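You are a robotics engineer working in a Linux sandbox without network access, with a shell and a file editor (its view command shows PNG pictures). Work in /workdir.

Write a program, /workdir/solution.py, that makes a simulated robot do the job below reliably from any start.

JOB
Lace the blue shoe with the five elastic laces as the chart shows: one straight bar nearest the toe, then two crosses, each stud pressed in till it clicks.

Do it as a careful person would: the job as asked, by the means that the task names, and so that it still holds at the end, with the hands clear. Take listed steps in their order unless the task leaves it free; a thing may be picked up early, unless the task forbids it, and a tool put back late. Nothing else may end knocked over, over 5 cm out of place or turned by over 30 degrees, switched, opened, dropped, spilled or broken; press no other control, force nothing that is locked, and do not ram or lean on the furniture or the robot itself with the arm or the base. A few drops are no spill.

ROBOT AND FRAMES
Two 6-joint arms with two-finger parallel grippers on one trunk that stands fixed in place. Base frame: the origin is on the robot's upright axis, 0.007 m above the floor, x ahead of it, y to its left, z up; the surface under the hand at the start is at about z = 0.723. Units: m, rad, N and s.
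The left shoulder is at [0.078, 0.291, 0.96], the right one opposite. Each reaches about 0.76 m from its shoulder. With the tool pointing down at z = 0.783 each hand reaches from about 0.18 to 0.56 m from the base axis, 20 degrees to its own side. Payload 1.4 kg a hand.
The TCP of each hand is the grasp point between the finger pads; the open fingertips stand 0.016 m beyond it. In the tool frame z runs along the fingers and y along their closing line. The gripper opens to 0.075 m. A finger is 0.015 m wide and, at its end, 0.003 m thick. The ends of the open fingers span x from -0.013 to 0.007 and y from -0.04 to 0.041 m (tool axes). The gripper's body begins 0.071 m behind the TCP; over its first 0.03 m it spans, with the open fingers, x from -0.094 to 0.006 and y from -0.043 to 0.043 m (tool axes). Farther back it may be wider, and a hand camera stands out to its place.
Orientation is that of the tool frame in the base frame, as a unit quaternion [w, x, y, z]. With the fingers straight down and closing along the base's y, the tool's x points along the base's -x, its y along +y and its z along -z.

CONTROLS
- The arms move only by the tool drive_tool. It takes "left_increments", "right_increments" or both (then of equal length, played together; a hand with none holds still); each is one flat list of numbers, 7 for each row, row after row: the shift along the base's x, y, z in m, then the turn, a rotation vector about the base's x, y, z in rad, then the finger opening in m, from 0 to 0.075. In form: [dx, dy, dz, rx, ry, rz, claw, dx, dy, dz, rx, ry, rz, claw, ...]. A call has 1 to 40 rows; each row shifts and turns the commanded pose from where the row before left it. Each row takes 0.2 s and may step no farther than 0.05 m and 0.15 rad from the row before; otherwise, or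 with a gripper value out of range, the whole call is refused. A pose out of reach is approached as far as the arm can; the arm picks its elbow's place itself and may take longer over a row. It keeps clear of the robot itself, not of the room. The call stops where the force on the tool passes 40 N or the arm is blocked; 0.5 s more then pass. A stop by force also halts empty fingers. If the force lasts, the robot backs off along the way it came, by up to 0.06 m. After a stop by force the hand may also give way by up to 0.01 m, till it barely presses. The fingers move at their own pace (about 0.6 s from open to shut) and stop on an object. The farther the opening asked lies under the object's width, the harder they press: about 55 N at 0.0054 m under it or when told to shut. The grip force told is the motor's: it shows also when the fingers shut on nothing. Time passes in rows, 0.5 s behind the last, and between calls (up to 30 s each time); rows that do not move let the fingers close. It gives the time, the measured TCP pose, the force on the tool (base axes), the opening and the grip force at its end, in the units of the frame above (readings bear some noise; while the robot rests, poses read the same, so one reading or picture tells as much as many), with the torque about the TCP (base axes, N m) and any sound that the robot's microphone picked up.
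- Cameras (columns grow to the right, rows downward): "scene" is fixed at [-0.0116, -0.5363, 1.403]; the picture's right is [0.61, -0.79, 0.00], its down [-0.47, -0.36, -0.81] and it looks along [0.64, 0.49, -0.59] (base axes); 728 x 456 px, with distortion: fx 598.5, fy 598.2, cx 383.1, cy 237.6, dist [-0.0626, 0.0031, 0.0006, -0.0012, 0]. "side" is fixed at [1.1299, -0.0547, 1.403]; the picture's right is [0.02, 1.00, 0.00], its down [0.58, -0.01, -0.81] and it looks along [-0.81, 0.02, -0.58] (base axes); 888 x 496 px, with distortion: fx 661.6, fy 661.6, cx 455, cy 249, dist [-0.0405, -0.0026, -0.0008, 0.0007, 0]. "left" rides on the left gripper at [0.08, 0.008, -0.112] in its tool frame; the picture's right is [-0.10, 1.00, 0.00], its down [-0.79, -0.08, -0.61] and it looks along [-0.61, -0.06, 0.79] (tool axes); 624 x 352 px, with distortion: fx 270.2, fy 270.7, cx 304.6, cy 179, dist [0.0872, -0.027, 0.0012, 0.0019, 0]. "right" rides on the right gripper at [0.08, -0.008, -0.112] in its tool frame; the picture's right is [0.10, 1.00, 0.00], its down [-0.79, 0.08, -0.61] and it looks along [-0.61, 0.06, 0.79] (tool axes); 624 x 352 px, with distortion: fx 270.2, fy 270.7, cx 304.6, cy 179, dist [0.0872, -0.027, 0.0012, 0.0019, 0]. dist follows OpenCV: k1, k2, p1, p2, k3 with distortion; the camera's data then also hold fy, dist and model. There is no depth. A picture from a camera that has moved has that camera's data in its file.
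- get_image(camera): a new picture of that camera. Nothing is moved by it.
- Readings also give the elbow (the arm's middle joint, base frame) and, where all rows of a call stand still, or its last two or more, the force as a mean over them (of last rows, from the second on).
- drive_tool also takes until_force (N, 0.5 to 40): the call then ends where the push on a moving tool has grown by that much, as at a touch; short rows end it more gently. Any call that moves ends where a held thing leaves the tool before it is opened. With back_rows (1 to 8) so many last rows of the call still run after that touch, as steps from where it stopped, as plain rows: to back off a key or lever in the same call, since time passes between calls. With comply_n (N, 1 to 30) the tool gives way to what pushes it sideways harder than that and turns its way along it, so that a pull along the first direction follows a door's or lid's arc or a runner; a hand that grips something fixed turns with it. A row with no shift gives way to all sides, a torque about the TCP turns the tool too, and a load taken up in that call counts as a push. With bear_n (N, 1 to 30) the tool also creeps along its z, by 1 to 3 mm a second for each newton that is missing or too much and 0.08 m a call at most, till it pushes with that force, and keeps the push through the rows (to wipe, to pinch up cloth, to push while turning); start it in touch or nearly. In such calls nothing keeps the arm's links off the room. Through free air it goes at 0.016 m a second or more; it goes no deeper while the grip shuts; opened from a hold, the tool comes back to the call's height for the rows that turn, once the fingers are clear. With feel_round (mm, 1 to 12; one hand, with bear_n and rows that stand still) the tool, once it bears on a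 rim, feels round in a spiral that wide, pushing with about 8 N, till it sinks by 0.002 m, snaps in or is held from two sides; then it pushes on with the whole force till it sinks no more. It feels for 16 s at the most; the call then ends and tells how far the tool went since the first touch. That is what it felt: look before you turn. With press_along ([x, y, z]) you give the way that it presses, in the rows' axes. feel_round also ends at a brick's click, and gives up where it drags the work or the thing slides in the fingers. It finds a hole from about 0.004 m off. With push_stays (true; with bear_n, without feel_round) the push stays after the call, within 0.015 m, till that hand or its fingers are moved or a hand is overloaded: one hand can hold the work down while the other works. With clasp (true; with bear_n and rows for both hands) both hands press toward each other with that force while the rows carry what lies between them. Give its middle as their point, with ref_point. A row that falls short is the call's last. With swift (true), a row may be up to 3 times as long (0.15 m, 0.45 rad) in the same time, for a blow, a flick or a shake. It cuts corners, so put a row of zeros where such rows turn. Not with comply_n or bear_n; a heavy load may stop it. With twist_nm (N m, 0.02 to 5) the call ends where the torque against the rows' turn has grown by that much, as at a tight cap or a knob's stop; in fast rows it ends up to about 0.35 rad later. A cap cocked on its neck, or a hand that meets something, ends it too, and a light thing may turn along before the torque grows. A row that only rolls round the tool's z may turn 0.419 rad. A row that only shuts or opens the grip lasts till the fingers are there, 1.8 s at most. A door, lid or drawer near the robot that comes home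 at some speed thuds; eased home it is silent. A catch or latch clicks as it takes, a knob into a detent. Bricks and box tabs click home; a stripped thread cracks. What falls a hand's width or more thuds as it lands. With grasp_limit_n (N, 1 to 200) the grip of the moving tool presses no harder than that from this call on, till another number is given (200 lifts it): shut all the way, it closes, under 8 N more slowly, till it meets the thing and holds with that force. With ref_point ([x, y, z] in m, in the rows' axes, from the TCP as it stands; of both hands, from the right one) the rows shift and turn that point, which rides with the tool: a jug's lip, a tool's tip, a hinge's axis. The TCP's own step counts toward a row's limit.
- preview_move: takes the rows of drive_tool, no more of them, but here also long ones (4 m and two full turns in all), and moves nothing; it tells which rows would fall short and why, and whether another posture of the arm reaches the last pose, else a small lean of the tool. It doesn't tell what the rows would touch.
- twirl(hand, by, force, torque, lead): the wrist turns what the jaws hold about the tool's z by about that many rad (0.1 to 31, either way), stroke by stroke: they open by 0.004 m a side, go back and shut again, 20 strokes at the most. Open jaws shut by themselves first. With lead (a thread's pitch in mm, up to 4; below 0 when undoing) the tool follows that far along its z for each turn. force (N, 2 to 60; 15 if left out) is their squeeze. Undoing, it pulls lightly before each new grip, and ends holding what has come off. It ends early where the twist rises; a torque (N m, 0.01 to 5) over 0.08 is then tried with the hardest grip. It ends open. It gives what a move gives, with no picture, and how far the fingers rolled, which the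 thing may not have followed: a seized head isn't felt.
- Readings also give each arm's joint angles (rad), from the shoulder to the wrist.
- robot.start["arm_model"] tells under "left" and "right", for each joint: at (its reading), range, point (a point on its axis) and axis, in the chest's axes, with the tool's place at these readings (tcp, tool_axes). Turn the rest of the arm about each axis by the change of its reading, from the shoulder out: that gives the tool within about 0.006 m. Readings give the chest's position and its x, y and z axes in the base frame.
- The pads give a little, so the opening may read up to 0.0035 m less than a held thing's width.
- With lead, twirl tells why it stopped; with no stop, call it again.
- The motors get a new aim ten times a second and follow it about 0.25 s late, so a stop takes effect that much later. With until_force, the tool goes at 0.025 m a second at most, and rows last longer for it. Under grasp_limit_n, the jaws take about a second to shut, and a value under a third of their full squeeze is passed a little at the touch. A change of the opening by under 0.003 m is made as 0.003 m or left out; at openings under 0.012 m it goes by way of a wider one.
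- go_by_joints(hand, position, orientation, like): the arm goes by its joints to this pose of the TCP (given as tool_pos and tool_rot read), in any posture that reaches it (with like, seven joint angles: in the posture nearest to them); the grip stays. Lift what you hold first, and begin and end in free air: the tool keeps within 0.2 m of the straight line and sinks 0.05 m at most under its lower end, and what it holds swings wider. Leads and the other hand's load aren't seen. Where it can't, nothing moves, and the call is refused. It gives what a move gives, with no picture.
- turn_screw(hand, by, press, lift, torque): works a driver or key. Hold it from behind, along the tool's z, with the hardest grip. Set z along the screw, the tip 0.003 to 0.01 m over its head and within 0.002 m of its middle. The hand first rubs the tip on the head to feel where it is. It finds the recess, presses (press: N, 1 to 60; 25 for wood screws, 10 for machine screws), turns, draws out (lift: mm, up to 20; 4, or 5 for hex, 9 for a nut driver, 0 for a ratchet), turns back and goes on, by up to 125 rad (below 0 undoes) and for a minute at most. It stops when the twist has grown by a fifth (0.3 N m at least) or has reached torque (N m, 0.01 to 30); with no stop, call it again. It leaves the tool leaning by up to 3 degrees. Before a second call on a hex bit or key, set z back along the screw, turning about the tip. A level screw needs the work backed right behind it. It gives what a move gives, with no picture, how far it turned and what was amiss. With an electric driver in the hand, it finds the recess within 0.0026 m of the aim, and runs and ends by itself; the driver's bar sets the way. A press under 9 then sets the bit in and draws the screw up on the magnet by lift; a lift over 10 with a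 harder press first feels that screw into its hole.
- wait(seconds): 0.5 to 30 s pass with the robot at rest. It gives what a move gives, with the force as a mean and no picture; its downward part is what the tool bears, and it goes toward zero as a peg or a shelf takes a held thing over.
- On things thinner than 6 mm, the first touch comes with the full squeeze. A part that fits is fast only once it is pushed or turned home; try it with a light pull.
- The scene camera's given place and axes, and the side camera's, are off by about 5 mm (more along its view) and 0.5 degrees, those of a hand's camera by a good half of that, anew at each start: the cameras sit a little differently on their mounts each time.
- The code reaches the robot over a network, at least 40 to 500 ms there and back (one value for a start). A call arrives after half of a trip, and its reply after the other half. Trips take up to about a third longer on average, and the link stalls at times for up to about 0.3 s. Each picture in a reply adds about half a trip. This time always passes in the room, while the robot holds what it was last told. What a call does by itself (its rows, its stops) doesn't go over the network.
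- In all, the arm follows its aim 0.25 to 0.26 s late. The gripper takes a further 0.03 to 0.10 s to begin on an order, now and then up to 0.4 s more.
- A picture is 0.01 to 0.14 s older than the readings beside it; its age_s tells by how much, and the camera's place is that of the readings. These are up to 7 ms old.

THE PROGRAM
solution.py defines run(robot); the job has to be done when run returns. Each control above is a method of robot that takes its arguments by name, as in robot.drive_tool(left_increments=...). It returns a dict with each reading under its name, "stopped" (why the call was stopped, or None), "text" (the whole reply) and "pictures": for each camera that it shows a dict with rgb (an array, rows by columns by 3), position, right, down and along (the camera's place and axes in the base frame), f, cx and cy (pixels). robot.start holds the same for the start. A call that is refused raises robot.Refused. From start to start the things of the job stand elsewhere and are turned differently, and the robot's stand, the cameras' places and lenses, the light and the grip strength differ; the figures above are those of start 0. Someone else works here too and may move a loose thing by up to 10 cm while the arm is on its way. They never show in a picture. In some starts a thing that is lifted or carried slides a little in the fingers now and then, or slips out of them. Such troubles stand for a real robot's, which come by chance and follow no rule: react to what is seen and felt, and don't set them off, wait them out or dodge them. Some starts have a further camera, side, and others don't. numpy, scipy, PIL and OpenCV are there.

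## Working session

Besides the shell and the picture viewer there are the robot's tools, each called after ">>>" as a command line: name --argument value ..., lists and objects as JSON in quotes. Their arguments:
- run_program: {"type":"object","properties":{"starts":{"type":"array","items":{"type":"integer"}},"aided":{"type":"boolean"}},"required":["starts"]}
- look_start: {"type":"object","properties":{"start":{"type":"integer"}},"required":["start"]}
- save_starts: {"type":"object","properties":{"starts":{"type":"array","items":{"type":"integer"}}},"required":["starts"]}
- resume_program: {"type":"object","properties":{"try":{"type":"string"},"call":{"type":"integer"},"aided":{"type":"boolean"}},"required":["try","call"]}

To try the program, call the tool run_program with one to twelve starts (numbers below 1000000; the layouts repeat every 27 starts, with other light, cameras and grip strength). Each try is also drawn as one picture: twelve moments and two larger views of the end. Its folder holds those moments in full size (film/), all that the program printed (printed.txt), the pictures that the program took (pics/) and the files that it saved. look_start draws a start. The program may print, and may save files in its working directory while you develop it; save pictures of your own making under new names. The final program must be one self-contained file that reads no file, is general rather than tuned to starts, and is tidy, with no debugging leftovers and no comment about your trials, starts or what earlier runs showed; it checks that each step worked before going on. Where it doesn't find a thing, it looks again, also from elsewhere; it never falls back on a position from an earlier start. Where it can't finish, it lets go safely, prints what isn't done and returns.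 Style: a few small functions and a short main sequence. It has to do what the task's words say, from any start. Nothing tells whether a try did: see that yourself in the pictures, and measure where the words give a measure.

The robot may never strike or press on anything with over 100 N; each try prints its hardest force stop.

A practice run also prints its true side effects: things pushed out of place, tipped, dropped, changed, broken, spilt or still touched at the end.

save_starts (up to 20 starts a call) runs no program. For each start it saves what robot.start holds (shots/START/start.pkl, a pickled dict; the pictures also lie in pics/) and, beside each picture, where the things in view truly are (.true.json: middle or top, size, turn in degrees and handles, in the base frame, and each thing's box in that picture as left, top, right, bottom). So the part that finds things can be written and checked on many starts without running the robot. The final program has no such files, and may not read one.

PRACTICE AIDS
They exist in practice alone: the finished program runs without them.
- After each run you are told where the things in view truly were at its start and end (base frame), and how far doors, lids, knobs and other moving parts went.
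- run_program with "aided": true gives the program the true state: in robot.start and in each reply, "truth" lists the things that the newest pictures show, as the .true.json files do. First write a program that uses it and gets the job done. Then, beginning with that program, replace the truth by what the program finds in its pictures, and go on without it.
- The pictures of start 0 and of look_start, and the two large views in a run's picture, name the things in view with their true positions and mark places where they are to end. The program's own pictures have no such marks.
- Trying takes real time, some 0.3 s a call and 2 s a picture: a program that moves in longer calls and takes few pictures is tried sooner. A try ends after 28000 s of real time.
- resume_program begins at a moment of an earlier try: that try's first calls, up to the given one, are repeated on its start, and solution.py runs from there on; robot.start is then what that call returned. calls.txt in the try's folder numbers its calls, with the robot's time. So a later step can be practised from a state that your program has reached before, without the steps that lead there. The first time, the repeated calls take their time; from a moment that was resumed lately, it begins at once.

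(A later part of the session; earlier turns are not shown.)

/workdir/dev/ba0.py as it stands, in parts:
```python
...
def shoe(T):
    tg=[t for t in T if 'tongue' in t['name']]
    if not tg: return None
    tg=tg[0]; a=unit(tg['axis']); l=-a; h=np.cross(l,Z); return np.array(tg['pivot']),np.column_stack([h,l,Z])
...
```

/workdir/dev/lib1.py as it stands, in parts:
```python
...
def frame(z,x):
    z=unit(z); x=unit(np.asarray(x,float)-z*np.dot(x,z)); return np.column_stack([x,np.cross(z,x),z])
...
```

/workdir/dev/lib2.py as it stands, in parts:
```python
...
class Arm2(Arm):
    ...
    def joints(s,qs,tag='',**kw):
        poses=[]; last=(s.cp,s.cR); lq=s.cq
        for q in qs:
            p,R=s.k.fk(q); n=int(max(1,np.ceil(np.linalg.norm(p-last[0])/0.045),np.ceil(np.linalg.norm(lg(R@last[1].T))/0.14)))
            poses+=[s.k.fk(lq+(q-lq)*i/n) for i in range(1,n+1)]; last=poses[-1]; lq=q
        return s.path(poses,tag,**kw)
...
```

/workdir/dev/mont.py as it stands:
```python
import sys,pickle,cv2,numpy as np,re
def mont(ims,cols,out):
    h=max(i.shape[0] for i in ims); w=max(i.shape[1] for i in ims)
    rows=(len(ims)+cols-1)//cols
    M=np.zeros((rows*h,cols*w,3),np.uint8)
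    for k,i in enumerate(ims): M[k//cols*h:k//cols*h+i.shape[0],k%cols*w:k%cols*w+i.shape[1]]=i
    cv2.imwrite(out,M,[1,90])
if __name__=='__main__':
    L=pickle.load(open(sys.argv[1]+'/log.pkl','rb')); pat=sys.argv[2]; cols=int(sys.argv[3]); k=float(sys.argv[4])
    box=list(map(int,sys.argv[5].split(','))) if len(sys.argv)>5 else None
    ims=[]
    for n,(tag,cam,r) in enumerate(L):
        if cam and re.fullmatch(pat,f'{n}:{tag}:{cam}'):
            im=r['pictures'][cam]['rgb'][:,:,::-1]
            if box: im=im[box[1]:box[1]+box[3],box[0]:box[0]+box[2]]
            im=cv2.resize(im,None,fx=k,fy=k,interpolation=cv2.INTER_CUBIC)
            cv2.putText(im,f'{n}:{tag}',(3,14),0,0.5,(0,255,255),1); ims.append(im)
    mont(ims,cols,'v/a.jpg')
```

```bash
cd /workdir; mkdir -p src; cat > src/a_base.py <<'E'
"""Lace the blue shoe with five elastic laces: a bar at the toe, then two crosses.

One hand lifts a lace out of the holder, the right hand takes the stud that dangles
and presses it into its eyelet, then picks the other stud off the shoe and presses
that in too. Every step is aimed and checked with the hand cameras.
"""
import copy

import cv2
import numpy as np
from scipy.ndimage import map_coordinates
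from scipy.optimize import least_squares
from scipy.spatial.transform import Rotation

MM = 1e-3
DEG = np.pi / 180
AHEAD, LEFT, UP = np.eye(3)


class Trouble(Exception):
    """A step did not work out."""


# ---------------------------------------------------------------- geometry

def norm(v):
    return np.linalg.norm(v, axis=-1)


def dot(a, b):
    return (a * b).sum(-1)


def unit(v):
    v = np.asarray(v, float)
    return v / np.maximum(norm(v), 1e-12)[..., None]


def turn(rotvec):
    rotvec = np.asarray(rotvec, float)
    return Rotation.from_rotvec(rotvec.reshape(-1, 3)).as_matrix().reshape(rotvec.shape + (3,))


def rotvec(R):
    return Rotation.from_matrix(R.reshape(-1, 3, 3)).as_rotvec().reshape(R.shape[:-1])


def axes(z, x):
    """Rotation with this z axis and its x axis as near to x as can be."""
    z, x = np.broadcast_arrays(unit(z), np.asarray(x, float))
    x = unit(x - z * dot(x, z)[..., None])
    return np.stack([x, np.cross(z, x), z], -1)


def grid(*ranges):
    return np.stack(np.meshgrid(*ranges, indexing="ij"), -1).reshape(-1, len(ranges))


def circle(radius, count):
    angle = np.arange(count) * 2 * np.pi / count
    return radius * np.stack([np.cos(angle), np.sin(angle), 0 * angle], -1)


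class Pose:
    """A rigid transform, or an array of them."""

    def __init__(self, p=(0, 0, 0), R=np.eye(3)):
        p = np.asarray(p, float)
        shape = np.broadcast_shapes(p.shape[:-1], R.shape[:-2])
        self.p = np.array(np.broadcast_to(p, shape + (3,)))
        self.R = np.array(np.broadcast_to(R, shape + (3, 3)))
        self.x, self.y, self.z = np.moveaxis(self.R, -1, 0)

    def __matmul__(self, other):
        return Pose(self.p + (self.R @ other.p[..., None])[..., 0], self.R @ other.R)

    def __call__(self, points):
        return points @ np.swapaxes(self.R, -1, -2) + (self.p[..., None, :] if np.ndim(points) > 1 else self.p)

    def __getitem__(self, index):
        return Pose(self.p[index], self.R[index])

    def __add__(self, shift):
        return Pose(self.p + shift, self.R)

    def inverse(self):
        back = np.swapaxes(self.R, -1, -2)
        return Pose(-(back @ self.p[..., None])[..., 0], back)

    def nudged(self, change):
        return Pose(self.p + change[:3], turn(change[3:]) @ self.R)


def fit(residuals, spread, guess=None, rounds=25):
    """Robust least squares for parameters expected within `spread` of zero."""
    spread = np.asarray(spread, float)
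    start = np.zeros(len(spread)) if guess is None else guess / spread
    found = least_squares(lambda x: np.r_[np.ravel(residuals(x * spread)), x], start,
                          loss="soft_l1", max_nfev=rounds, ftol=1e-5)
    return found.x * spread


E
cat > src/b_arm.py <<'E'
# ---------------------------------------------------------------- arms

SHOULDER_OUT, UPPER_ARM, FOREARM, FOREARM_BEND, WRIST = 0.02, 0.264, 0.25224, 0.2402, 0.074
TCP_FROM_WRIST = np.array([0.044, 0, 0.1663])
JOINTS = [0, 1, 3, 4, 5, 6]
STIFFNESS = np.array([80, 80, 80, 12, 12, 11])
FRICTION_LAG = np.array([[6, 20, 15, 14, 16, 11], [-7, -27, -20, -16, -16, -11]]) * 1e-3


class Arm:
    """Kinematics and motion of one arm. Joint friction is met by commanding each joint a little ahead."""

    def __init__(self, robot, side):
        self.robot, self.side = robot, side
        self.sign = 1 if side == "right" else -1
        self.base = np.array([0.06, -0.3 * self.sign, 0.96])
        self.low, self.high = np.array(robot.start["arm_model"][side]["range"])[JOINTS].T
        self.offset = np.zeros(6)
        self.lag = FRICTION_LAG.copy()
        self.mount = None
        self.claw = 0.075
        self.read(robot.start)
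        self.command = self.q.copy()

    def forward(self, q):
        q = np.moveaxis(q, -1, 0)[..., None]
        out = AHEAD * np.cos(q[0]) + LEFT * np.sin(self.sign * q[0])

        def link(angle):
            return out * np.sin(angle) + UP * np.cos(angle)

        pitch = q[1] + q[2] + q[3]
        wrist = (self.base + SHOULDER_OUT * out + UPPER_ARM * link(q[1])
                 + FOREARM * link(q[1] + q[2] - FOREARM_BEND) + WRIST * link(pitch))
        z = link(pitch) * np.sin(q[4]) + self.sign * np.cross(UP, out) * np.cos(q[4])
        x = link(pitch + np.pi / 2)
        R = axes(z, x * np.cos(q[5]) + self.sign * np.cross(z, x) * np.sin(q[5]))
        return Pose(wrist + R @ TCP_FROM_WRIST, R)

    def solve(self, pose):
        """Joint readings for a true pose, and the angle to spare before a limit (below 0: out of reach)."""
        wrist = pose.p - pose.R @ TCP_FROM_WRIST - self.base
        out = unit(wrist * [1, 1, 0])
        pitch = np.arctan2(dot(pose.z, out), pose.z[..., 2]) % (2 * np.pi)
        x = out * np.cos(pitch)[..., None] - UP * np.sin(pitch)[..., None]
        roll = self.sign * np.arctan2(dot(np.cross(x, pose.x), pose.z), dot(x, pose.x))
        swing = np.arccos(np.clip(self.sign * dot(pose.z, np.cross(UP, out)), -1, 1))
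        far = dot(wrist, out) - SHOULDER_OUT - WRIST * np.sin(pitch)
        high = wrist[..., 2] - WRIST * np.cos(pitch)
        stretch = (far ** 2 + high ** 2 - UPPER_ARM ** 2 - FOREARM ** 2) / (2 * UPPER_ARM * FOREARM)
        bend = np.arccos(np.clip(stretch, -1, 0.97))
        lift = np.arctan2(far, high) - np.arctan2(FOREARM * np.sin(bend), UPPER_ARM + FOREARM * np.cos(bend))
        elbow = bend + FOREARM_BEND
        q = np.stack([self.sign * np.arctan2(out[..., 1], out[..., 0]), lift, elbow,
                      pitch - lift - elbow, swing, roll], -1) - self.offset
        spare = np.minimum(q - self.low, self.high - q).min(-1)
        return q, np.minimum.reduce([spare, 3 * (0.96 - stretch), np.sin(swing) - 0.35])

    def jacobian(self, q):
        here, moved = self.forward(q), self.forward(q + 1e-5 * np.eye(6))
        return np.c_[moved.p - here.p, rotvec(moved.R @ here.R.T)].T / 1e-5

    @property
    def pose(self):
        return self.forward(self.q + self.offset)

    def read(self, reply):
        q = np.array(reply[self.side + "_joint angles"])[JOINTS]
        J = self.jacobian(q)[:3]
        rest = reply[self.side + "_tool_pos"] - self.forward(q).p
        self.q = q + J.T @ np.linalg.solve(J @ J.T + 0.03 * np.eye(3), rest)
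        self.width = reply[self.side + "_grip_width"]
        self.reply = reply

    def drive(self, commands, **options):
        """Send joint commands, one a row, as the tool increments that they amount to."""
        path = [self.command]
        for q in np.clip(commands, self.low + 0.02, self.high - 0.02):
            a, b = self.forward(path[-1]), self.forward(q)
            parts = int(max(norm(b.p - a.p) / 0.045, norm(rotvec(b.R @ a.R.T)) / 0.135)) + 1
            path += list(np.linspace(path[-1], q, parts + 1)[1:])
        poses = self.forward(np.array(path))
        rows = np.c_[np.diff(poses.p, axis=0), rotvec(poses.R[1:] @ poses.inverse().R[:-1]),
                     np.full(len(path) - 1, self.claw)]
        self.heard = ""
        for first in range(0, len(rows), 40):
            options[self.side + "_increments"] = rows[first:first + 40].ravel().tolist()
            self.read(self.robot.drive_tool(**options))
            self.heard += self.reply["text"]
            self.command = path[min(first + 40, len(rows))]
            note_move(self)
            if self.reply["stopped"] or "out of reach" in self.reply["text"]:
                self.anchor()
                raise Trouble(f"the {self.side} arm was stopped")

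    def anchor(self):
        """Make the commanded pose known again after the robot has changed it."""
        here = self.forward(self.q)
        self.command = self.q.copy()
        try:
            self.read(self.robot.go_by_joints(
                hand=self.side, position=here.p.tolist(), like=np.insert(self.q, 2, 0).tolist(),
                orientation=np.roll(Rotation.from_matrix(here.R).as_quat(), 1).tolist()))
        except self.robot.Refused:
            pass

    def follow(self, path, rest=1, **options):
        """Move through joint readings, and learn how far each joint trails its command."""
        lead, last, commands = self.command - self.q, self.q, []
        way = np.zeros(6)
        for q in path:
            moving = abs(q - last) > 0.001
            way = np.where(moving, np.sign(q - last), way)
            lead = np.where(moving, np.where(way > 0, *self.lag), lead)
            last = np.where(moving, q, last)
            commands.append(q + lead)
        before = self.q
        self.drive(commands + commands[-1:] * rest, **options)
        trail = self.command - self.q
        for k, sense in enumerate((1, -1)):
            known = (way == sense) & ((sense * (self.q - before) > 0.002) | (sense * (trail - self.lag[k]) > 0))
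            ratio = np.clip(trail / FRICTION_LAG[k], 0.4, 2.0)
            self.lag[k] += 0.35 * known * (ratio * FRICTION_LAG[k] - self.lag[k])

    def line(self, goal, step=0.035, about=np.zeros(3)):
        """Poses on the way to the goal, with the tool's point `about` going straight and easing in."""
        here = self.pose
        shift, spin = goal(about) - here(about), rotvec(goal.R @ here.R.T)
        count = int(1.25 * max(norm(shift) / step, norm(spin) / 0.125)) + 1
        t = np.interp(np.arange(1, count + 1) / count, [0, 0.6, 0.8, 1], [0, 0.74, 0.93, 1])[:, None]
        R = turn(spin * t) @ here.R
        return Pose(here(about) + shift * t - R @ about, R)

    def move(self, goal, step=0.035, about=np.zeros(3), **options):
        path, spare = self.solve(self.line(goal, step, about))
        if spare[-1] < 0:
            raise Trouble(f"the {self.side} hand cannot reach there")
        self.follow(path, **options)

    def swing(self, goal):
        """Go to a pose by the joints."""
        q, spare = self.solve(goal)
        if spare < 0:
            raise Trouble(f"the {self.side} hand cannot reach there")
        t = np.linspace(0, 1, len(self.line(goal).p) + 3)[1:, None]
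        self.follow(self.q + (q - self.q) * t * t * (3 - 2 * t))

    def settle(self, goal, within=0.7 * MM, tries=4):
        """Creep to a pose till the readings agree with it; tells how far off it stays."""
        for _ in range(tries):
            self.move(goal, step=0.008)
            note("settle", (goal.inverse() @ self.pose).p / MM, (self.q - self.solve(goal)[0]) * 1e3)
            if norm(self.pose.p - goal.p) < within:
                break
        return norm(self.pose.p - goal.p)

    def grip(self, opening, **options):
        self.claw = opening
        self.drive([self.command], **options)

    def look(self):
        view = View(self.robot.get_image(camera=self.side)["pictures"][self.side])
        if self.mount is None:
            self.mount = self.forward(self.q).inverse() @ view.pose
        view.pose, view.q, view.tool, view.width = self.pose @ self.mount, self.q, self.pose, self.width
        note_view(self, view)
        return view


# ---------------------------------------------------------------- pictures

class View:
    """A picture with its camera's pose and lens."""

    def __init__(self, picture):
        self.rgb = np.asarray(picture["rgb"], np.float32)
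        self.pose = Pose(picture["position"], axes(picture["along"], picture["right"]))
        self.focal = np.array([picture["f"], picture.get("fy", picture["f"])])
        self.centre = np.array([picture["cx"], picture["cy"]])
        self.dist = np.array(picture.get("dist", np.zeros(5)), float)

    def at(self, pose):
        view = copy.copy(self)
        view.pose = pose
        return view

    def project(self, points):
        local = (points - self.pose.p) @ self.pose.R
        x, y = np.moveaxis(local[..., :2] / np.maximum(local[..., 2:], 1e-3), -1, 0)
        k1, k2, p1, p2, k3 = self.dist
        r = np.minimum(x * x + y * y, 3)
        gain = 1 + r * (k1 + r * (k2 + r * k3))
        return self.centre + self.focal * np.stack([x * gain + 2 * p1 * x * y + p2 * (r + 2 * x * x),
                                                    y * gain + 2 * p2 * x * y + p1 * (r + 2 * y * y)], -1)

    def rays(self, pixels):
        flat = ((np.asarray(pixels, float) - self.centre) / self.focal).reshape(-1, 1, 2)
        flat = cv2.undistortPoints(flat, np.eye(3), self.dist)[:, 0]
        return unit(np.c_[flat, np.ones(len(flat))] @ self.pose.R.T)

    def pixel_size(self, points):
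        return (points - self.pose.p) @ self.pose.z / self.focal[0]


def sample(image, pixels, order=1):
    return map_coordinates(image, [pixels[..., 1], pixels[..., 0]], order=order)


def blur(image, sigma):
    return cv2.GaussianBlur(np.asarray(image, np.float32), (0, 0), sigma)


def edges(image, pixels, normals, span):
    """Where the image rises most steeply along each normal, and how steeply (0 where there is no edge)."""
    steps = np.arange(-span, span + 0.01, 0.05)
    slope = np.gradient(sample(image, pixels[:, None] + steps[:, None] * normals[:, None], 3), 0.05, axis=1)
    best = slope.argmax(1)
    return pixels + steps[best, None] * normals, slope.max(1) * (abs(steps[best]) < span - 0.12)


# ---------------------------------------------------------------- the hand

# Straight edges of a finger's outline: x, distance from its pad, z (tool frame).
FINGER_EDGES = MM * np.array([[(-36, 1.24, -20), (-8.39, -0.26, 11)], [(-2.5, 0.14, 16), (6.5, 0.11, 16)],
                              [(6.5, 0.11, 16), (6.5, 2.2, 16)], [(6.89, 3.05, 14), (6.87, 6.29, -4)],
                              [(7.15, 8.4, -14), (7.1, 14.33, -28)]])
FINGER_SAMPLES = (24, 8, 3, 16, 12)
FINGERTIP = np.array([1, 0, 15]) * MM
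SIGHT = unit([-0.53, 0, 0.85])


def finger_outline(view, width, side):
    """Pixels on the outline of one finger, with their outward normals; the view is in the tool frame."""
    def pixels(slide):
        points = np.vstack([a + (b - a) * (np.arange(1, n + 1)[:, None] / (n + 1) + slide)
                            for (a, b), n in zip(FINGER_EDGES, FINGER_SAMPLES)])
        return view.project((points + LEFT * width / 2) * [1, side, 1])

    along = pixels(0.01) - pixels(0)
    return pixels(0), unit(along[:, ::-1] * [side, -side])


def calibrate_camera(arm):
    """Find where the hand's camera truly sits, from the outline of the open fingers."""
    view = arm.look()
    image = blur(np.log(view.rgb[..., 1] + 10), 0.7)

    def outlines(change):
        return [finger_outline(view.at(arm.mount.nudged(change)), arm.width, side) for side in (-1, 1)]

    def pixels(change):
        return np.vstack([p for p, _ in outlines(change)])

    shifts, rough = grid(range(-18, 19), range(-18, 19))[:, None], []
    for p, n in outlines(np.zeros(6)):
        contrast = sample(image, p + shifts + 1.5 * n) - sample(image, p + shifts - 1.5 * n)
        rough.append(p + shifts[np.minimum(contrast, 0.5).mean(1).argmax()])
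    spread = [5 * MM] * 3 + [0.003] * 3
    change = fit(lambda c: (pixels(c) - np.vstack(rough)) / 3, spread)
    for span in (3, 1.5):
        normals = np.vstack([n for _, n in outlines(change)])
        seen, slope = edges(np.exp(image), pixels(change), normals, span)
        change = fit(lambda c: dot(pixels(c) - seen, normals)[slope > 3] / 0.3, spread, change)
    agree = np.mean((abs(dot(pixels(change) - seen, normals)) < 0.5) & (slope > 3))
    note("camera", arm.side, change * 1e3, agree)
    if agree > 0.8:
        arm.mount = arm.mount.nudged(change)
    return agree > 0.8


def finger_back(z):
    return np.interp(z, [-0.07, -0.055, -0.02, 0.016], [-0.095, -0.085, -0.036, -0.004])


def finger_thickness(z):
    return np.interp(z, [-0.07, -0.012, 0.016], [0.03, 0.0077, 0.0027])


def hand_points(opening):
    """Points on the fingers, the gripper's body, its camera and the wrist (tool frame)."""
    points = []
    for z in np.array([16, 12, 7, 1, -7, -17, -30, -45, -58]) * MM:
        for x in np.linspace(finger_back(z), 0.007, 5):
            points += [(x, side * (opening / 2 + t), z) for side in (-1, 1) for t in (0, finger_thickness(z))]
    return np.vstack([points, grid([-0.094, -0.044, 0.006], [-0.048, 0, 0.048], [-0.071, -0.1]),
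                      grid([0.07, 0.11], [-0.024, 0.024], [-0.098, -0.138]),
                      grid([-0.1, -0.005], [-0.04, 0.04], [-0.15, -0.2])])


E
cat > src/c_shoe.py <<'E'
# ---------------------------------------------------------------- the shoe

# Shoe frame: origin at the root of the tongue, x toward the heel, z up. Eyelets 0 to 4 run
# from the toe to the heel on the side of -y, and 5 to 9 face them.
EYELET_PLACES = MM * np.array([(8.47, 21.85, 10.47), (24.36, 21.75, 18.09), (40.07, 21.38, 26.08),
                               (55.86, 20.51, 33.84), (72.96, 21.92, 35.74)])
EYELET_NORMALS = np.array([(-0.4, 0.123, 0.908), (-0.451, 0.196, 0.871), (-0.45, 0.3, 0.842),
                           (-0.338, 0.497, 0.799), (-0.238, 0.702, 0.672)])
EYELETS = Pose(np.r_[EYELET_PLACES * [1, -1, 1], EYELET_PLACES],
               axes(-np.r_[EYELET_NORMALS * [1, -1, 1], EYELET_NORMALS], AHEAD))
RING_RADIUS = 4.4 * MM
INSTEP = np.array([42, 0, 27]) * MM
TABLE_BELOW_SHOE = 79 * MM

# The upper: at each x, its distance from a line 25 mm under the origin, every 10 degrees from the top down.
UPPER_X = MM * np.array([-78, -62, -40, -20, 0, 10, 25, 40, 55, 70, 85, 100, 130, 175, 200])
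UPPER_RADIUS = MM * np.array([
    [1, 1, 1, 1, 2, 2, 3, 4, 5, 8],
    [20.0, 20.3, 20.8, 21.6, 22.5, 23.8, 25.5, 27.2, 28.6, 30],
    [28.0, 28.5, 29.4, 30.7, 32.2, 34.6, 36.7, 38.2, 39.3, 40],
    [31.0, 31.6, 32.8, 34.4, 36.5, 39.6, 41.9, 43.2, 43.8, 44],
    [34.0, 34.7, 35.9, 37.7, 40.1, 43.3, 45.2, 46.1, 46.3, 46],
    [38.0, 38.6, 39.8, 41.9, 43.5, 44.7, 45.8, 46.7, 46.7, 46],
    [46.0, 46.5, 47.5, 48.8, 49.2, 48.6, 47.1, 46.5, 46.1, 46],
    [54.0, 54.6, 55.1, 54.1, 52.2, 49.4, 46.9, 45.4, 44.4, 44],
    [63.0, 63.1, 61.6, 57.0, 53.6, 48.9, 45.7, 43.4, 41.7, 41],
    [71.0, 70.0, 64.1, 56.9, 51.6, 47.9, 45.2, 42.9, 41.1, 40],
    [80.0, 80.8, 68.2, 58.1, 50.2, 46.1, 43.2, 41.0, 39.5, 39],
    [78.0, 79.4, 74.3, 59.6, 49.2, 43.9, 41.0, 38.9, 37.5, 37],
    [73.0, 75.1, 74.3, 64.1, 47.9, 42.8, 39.0, 36.2, 34.6, 34],
    [87.0, 87.3, 77.2, 59.5, 46.5, 41.5, 37.5, 34.5, 32.6, 32],
    [1, 1, 1, 1, 2, 2, 3, 4, 5, 8]])
UPPER_STEEPNESS = np.sqrt(1 + np.gradient(UPPER_RADIUS, UPPER_X, axis=0).clip(-1, 1) ** 2
                          + np.gradient(np.log(UPPER_RADIUS), 10 * DEG, axis=1).clip(-2, 0.5) ** 2)


def shoe_distance(points):
    """Distance of points (shoe frame) from the shoe, the board that holds it and the table."""
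    x, y, z = np.moveaxis(points, -1, 0)
    where = [np.interp(x, UPPER_X, range(len(UPPER_X))), np.arctan2(abs(y), z + 0.025) / (10 * DEG)]
    radius, steepness = (map_coordinates(table, where, order=1, mode="nearest")
                         for table in (UPPER_RADIUS, UPPER_STEEPNESS))
    beyond = x - x.clip(UPPER_X[0], UPPER_X[-1])
    upper = (np.sqrt(y ** 2 + (z + 0.025) ** 2 + beyond ** 2) - radius) / steepness
    board = np.maximum.reduce([z + 0.038, abs(y) - 0.085, abs(x - 0.06) - 0.18])
    return np.minimum.reduce([upper, board, z + TABLE_BELOW_SHOE])


def facing(view, shoe, eyelets, least):
    placed = shoe @ EYELETS
    return [e for e in eyelets if unit(placed.p[e] - view.pose.p) @ placed.z[e] > least]


def ring_candidates(view, shoe, eyelets, span):
    """Bright rings within `span` pixels of where each eyelet is expected: eyelet numbers and pixels."""
    pad = span + 40
    image = np.pad(blur(np.log(view.rgb[..., :2].min(-1) + 15), 0.5), pad, mode="edge")
    found = []
    for e in facing(view, shoe, eyelets, 0.35):
        eyelet = shoe @ EYELETS[e]
        middle = view.project(eyelet.p)
        if (middle < 0).any() or (middle > view.rgb.shape[1::-1]).any():
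            continue
        ring, cloth = (np.array([image[v - span:v + span + 1, u - span:u + span + 1]
                                 for u, v in view.project(eyelet(circle(r, 12))).round().astype(int) + pad])
                       for r in (3.5 * MM, 5.8 * MM))
        score = blur(np.sort(np.minimum(ring - cloth, 0.7), axis=0)[:10].mean(0), 0.8)
        peaks = np.argwhere((score == cv2.dilate(score, np.ones((7, 7)))) & (score > 0.22))
        found += [(e, *(middle + peak[::-1] - span)) for peak in peaks]
    found = np.reshape(found, (-1, 3))
    return found[:, 0].astype(int), found[:, 1:]


def ring_centre(view, eyelet, pixel):
    """The centre of a ring to a fraction of a pixel, or None where its rim is not clear."""
    rim = view.project(eyelet(circle(RING_RADIUS, 24))) - view.project(eyelet.p)
    normals = unit((np.roll(rim, -1, 0) - np.roll(rim, 1, 0))[:, ::-1] * [1, -1])
    normals *= np.sign(dot(normals, rim))[:, None]
    left, top = np.maximum(pixel.astype(int) - 20, 0)
    patch = view.rgb[top:top + 41, left:left + 41]
    if min(patch.shape[:2]) < 10:
        return None
    pixel = pixel - (left, top)
    for span in (2, 1.3):
        seen, slope = edges(-patch[..., 0], pixel + rim, normals, span)
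        outside = pixel + rim + 2 * normals
        clear = (slope > 6) & (sample(patch[..., 2], outside) > 1.2 * sample(patch[..., 0], outside))
        if clear.sum() < 16:
            return None
        A, b = np.c_[normals, np.ones(24)][clear], dot(seen - pixel - rim, normals)[clear]
        change = np.linalg.lstsq(A, b, rcond=None)[0]
        pixel = pixel + change[:2]
    return pixel + (left, top) if np.std(A @ change - b) < 0.45 else None


def find_eyelets(view, shoe, eyelets, span):
    """The eyelets that show near their expected places: {number: pixel}."""
    number, pixel = ring_candidates(view, shoe, eyelets, span)
    if not len(number):
        return {}
    shift = pixel - view.project(shoe(EYELETS.p[number]))
    apart = norm(shift[:, None] - shift)
    scatter = 2.5 + span / 6
    best = (np.exp(-(apart / scatter) ** 2).sum(1) - 0.5 * norm(shift) / span).argmax()
    found = {}
    for k in np.argsort(-apart[best]):
        centre = ring_centre(view, shoe @ EYELETS[number[k]], pixel[k]) if apart[best, k] < 1.3 * scatter else None
        if centre is not None:
            found[int(number[k])] = centre
    return found


E
cat > dev/hooks.py <<'E'


# ================================================================ development hooks
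import pickle, sys, time, contextlib, traceback
np.set_printoptions(precision=2, suppress=True, linewidth=220)
LOG = []; MOV = []; STATE = {}; OUT = [sys.stdout]; CALLS = [0]; TRUTH = [None]
def note(*a):
    print(*[round(float(x), 3) if isinstance(x, (float, np.floating)) else x for x in a], file=OUT[0], flush=True)
def note_move(arm):
    r = arm.reply
    extra = [l for l in r['text'].split('\n') if not l.startswith(('left_', 'right_', 'chest', 'time')) and 'joints allow' not in l]
    if r.get('truth'): TRUTH[0] = r['truth']
    note(f"  [{CALLS[0]}] {arm.side[0]} t={r['time']} lag", ((arm.command - arm.q) * 1e3).round().astype(int), 'F', r[arm.side + '_force'], 'w', arm.width, r[arm.side + '_gripper_force'], r['stopped'] or '', extra or '')
    MOV.append(dict(call=CALLS[0], side=arm.side, q=arm.q, command=arm.command, t=r['time'], lag=arm.lag.copy(), f=r[arm.side + '_force'], tq=r[arm.side + '_ft_torque']))
def note_view(arm, view):
    LOG[-1].update(tag=sys._getframe(2).f_code.co_name + '<' + sys._getframe(3).f_code.co_name, q=arm.q, offset=arm.offset.copy(), mount=(arm.mount.p, arm.mount.R), width=arm.width)
    view.index = len(LOG) - 1
def note_draw(view, stud):
    if hasattr(view, 'index') and LOG: LOG[view.index].setdefault('draw', []).append((view.pose.p, view.pose.R, stud.p, stud.R))
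def note_state(job):
    STATE[CALLS[0]] = dump_state(job); note('STATE', CALLS[0])
def enc(v):
    if isinstance(v, Pose): return ('Pose', v.p, v.R)
    if isinstance(v, Arm): return ('Arm', {k: enc(x) for k, x in vars(v).items() if k in ('offset', 'lag', 'mount', 'claw', 'command', 'bloom')})
    return copy.deepcopy(v)
def dump_state(job): return {k: enc(v) for k, v in vars(job).items() if k != 'robot'}
def load_state(job, st):
    for k, v in st.items():
        if isinstance(v, tuple) and len(v) and isinstance(v[0], str) and v[0] == 'Arm': load_state(getattr(job, k), v[1])
        else: setattr(job, k, Pose(v[1], v[2]) if isinstance(v, tuple) and len(v) and isinstance(v[0], str) and v[0] == 'Pose' else v)
def note_truth(near, radius=0.03):
    for t in TRUTH[0] or []:
        if 'stud' in t['name'] and norm(np.subtract(t['centre'], near)) < radius: note('   TRUE', t['centre'], 'yaw', t['yaw'], 'tilt', t['tilt'])
class Spy:
    def __init__(s, robot): s._r = robot; s.start = robot.start; s.Refused = robot.Refused; TRUTH[0] = robot.start.get('truth')
    def __getattr__(s, name):
        def call(**kw):
            CALLS[0] += 1; r = getattr(s._r, name)(**kw)
            if r.get('truth'): TRUTH[0] = r['truth']
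            if name == 'get_image':
                p = dict(r['pictures'][kw['camera']]); p['rgb'] = cv2.imencode('.png', p['rgb'], [cv2.IMWRITE_PNG_COMPRESSION, 1])[1]
                LOG.append(dict(call=CALLS[0], cam=kw['camera'], pic=p, truth=r.get('truth'), tag=''))
            return r
        return call
_run = run
def run(robot):
    OUT[0] = open('out.txt', 'w')
    try: _run(Spy(robot))
    except Exception: note(traceback.format_exc()); print(traceback.format_exc()[-600:])
    finally: pickle.dump(dict(log=LOG, mov=MOV, state=STATE), open('log.pkl', 'wb'))
E
cat > dev/off.py <<'E'
import sys,json,glob,re
sys.path.insert(0,'/workdir/dev')
def run(r): pass
for _f in sorted(glob.glob('/workdir/src/*.py')): exec(compile(open(_f).read(),_f,'exec'))
exec(open('/workdir/dev/hooks.py').read())
from mont import mont
def start(s): return pickle.load(open(f'/workdir/shots/{s}/start.pkl','rb'))
class Fake:
    def __init__(s,n): s.start=start(n)
def rundir(n,s=None): return glob.glob(f'/workdir/runs/{int(n):03d}_*'+(f'start{s}' if s is not None else ''))[0]
def load(n,s=None): return pickle.load(open(rundir(n,s)+'/log.pkl','rb'))
ARMS={k:Arm(Fake(0),k) for k in('left','right')}
def viewof(e):
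    p=dict(e['pic']); p['rgb']=cv2.imdecode(p['rgb'],1); v=View(p)
    if 'q' in e: v.q=e['q']; v.tool=ARMS[e['cam']].forward(e['q']+e['offset']); v.pose=v.tool@Pose(*e['mount']); v.width=e['width']
    return v
E
cat > /tmp/a.py <<'E'
exec(open('dev/off.py').read())
M=pickle.load(open('runs/009_start7/mov.pkl','rb'))+pickle.load(open('runs/007_start7/mov.pkl','rb'))
for side in ARMS:
    a=ARMS[side]; E=np.array([np.r_[a.forward(m['q']).p-m['p'],rotvec(a.forward(m['q']).R@m['R'].T),abs(a.solve(a.forward(m['q']))[0]-m['q']).max()] for m in M if m['side']==side])*1e3
    print(side,E.mean(0),E.std(0))
for st in (1,7,16):
    L=pickle.load(open(f'runs/009_start{st}/log.pkl','rb')); M=pickle.load(open(f'runs/009_start{st}/mov.pkl','rb'))
    for tag,c,r in L:
        if tag=='w0.075':
            f=Fake(st); f.get_image=lambda camera:r; a=Arm(f,c); a.q=M[r['mov']]['q']; LOG.append({}); t=time.time(); calibrate_camera(a)
print(time.time()-t)
E
python3 /tmp/a.py
```

```text
left [ 0.07  0.02  0.14  0.   -0.12  0.12  0.  ] [0.01 0.   0.   0.03 0.01 0.01 0.  ]
right [ 0.03  0.03  0.19  0.05 -0.11 -0.11  0.  ] [0.03 0.04 0.03 0.04 0.04 0.02 0.  ]
camera right [ 0.48  1.47  2.06 -1.47 -2.06  4.12] 1.0
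camera left [-1.71  0.9   4.52 -3.76  2.04 -0.87] 0.992
camera right [-0.03 -0.49  0.15 -1.18 -3.57  1.88] 0.913
camera left [ 3.55  1.02 -2.25 -3.61 -1.15  0.49] 0.738
camera right [-4.35 -0.01  2.09 -0.84  1.03 -0.02] 0.976
camera left [-1.35  1.7  -0.57 -2.1  -1.4  -2.17] 1.0
0.0945291519165039
```

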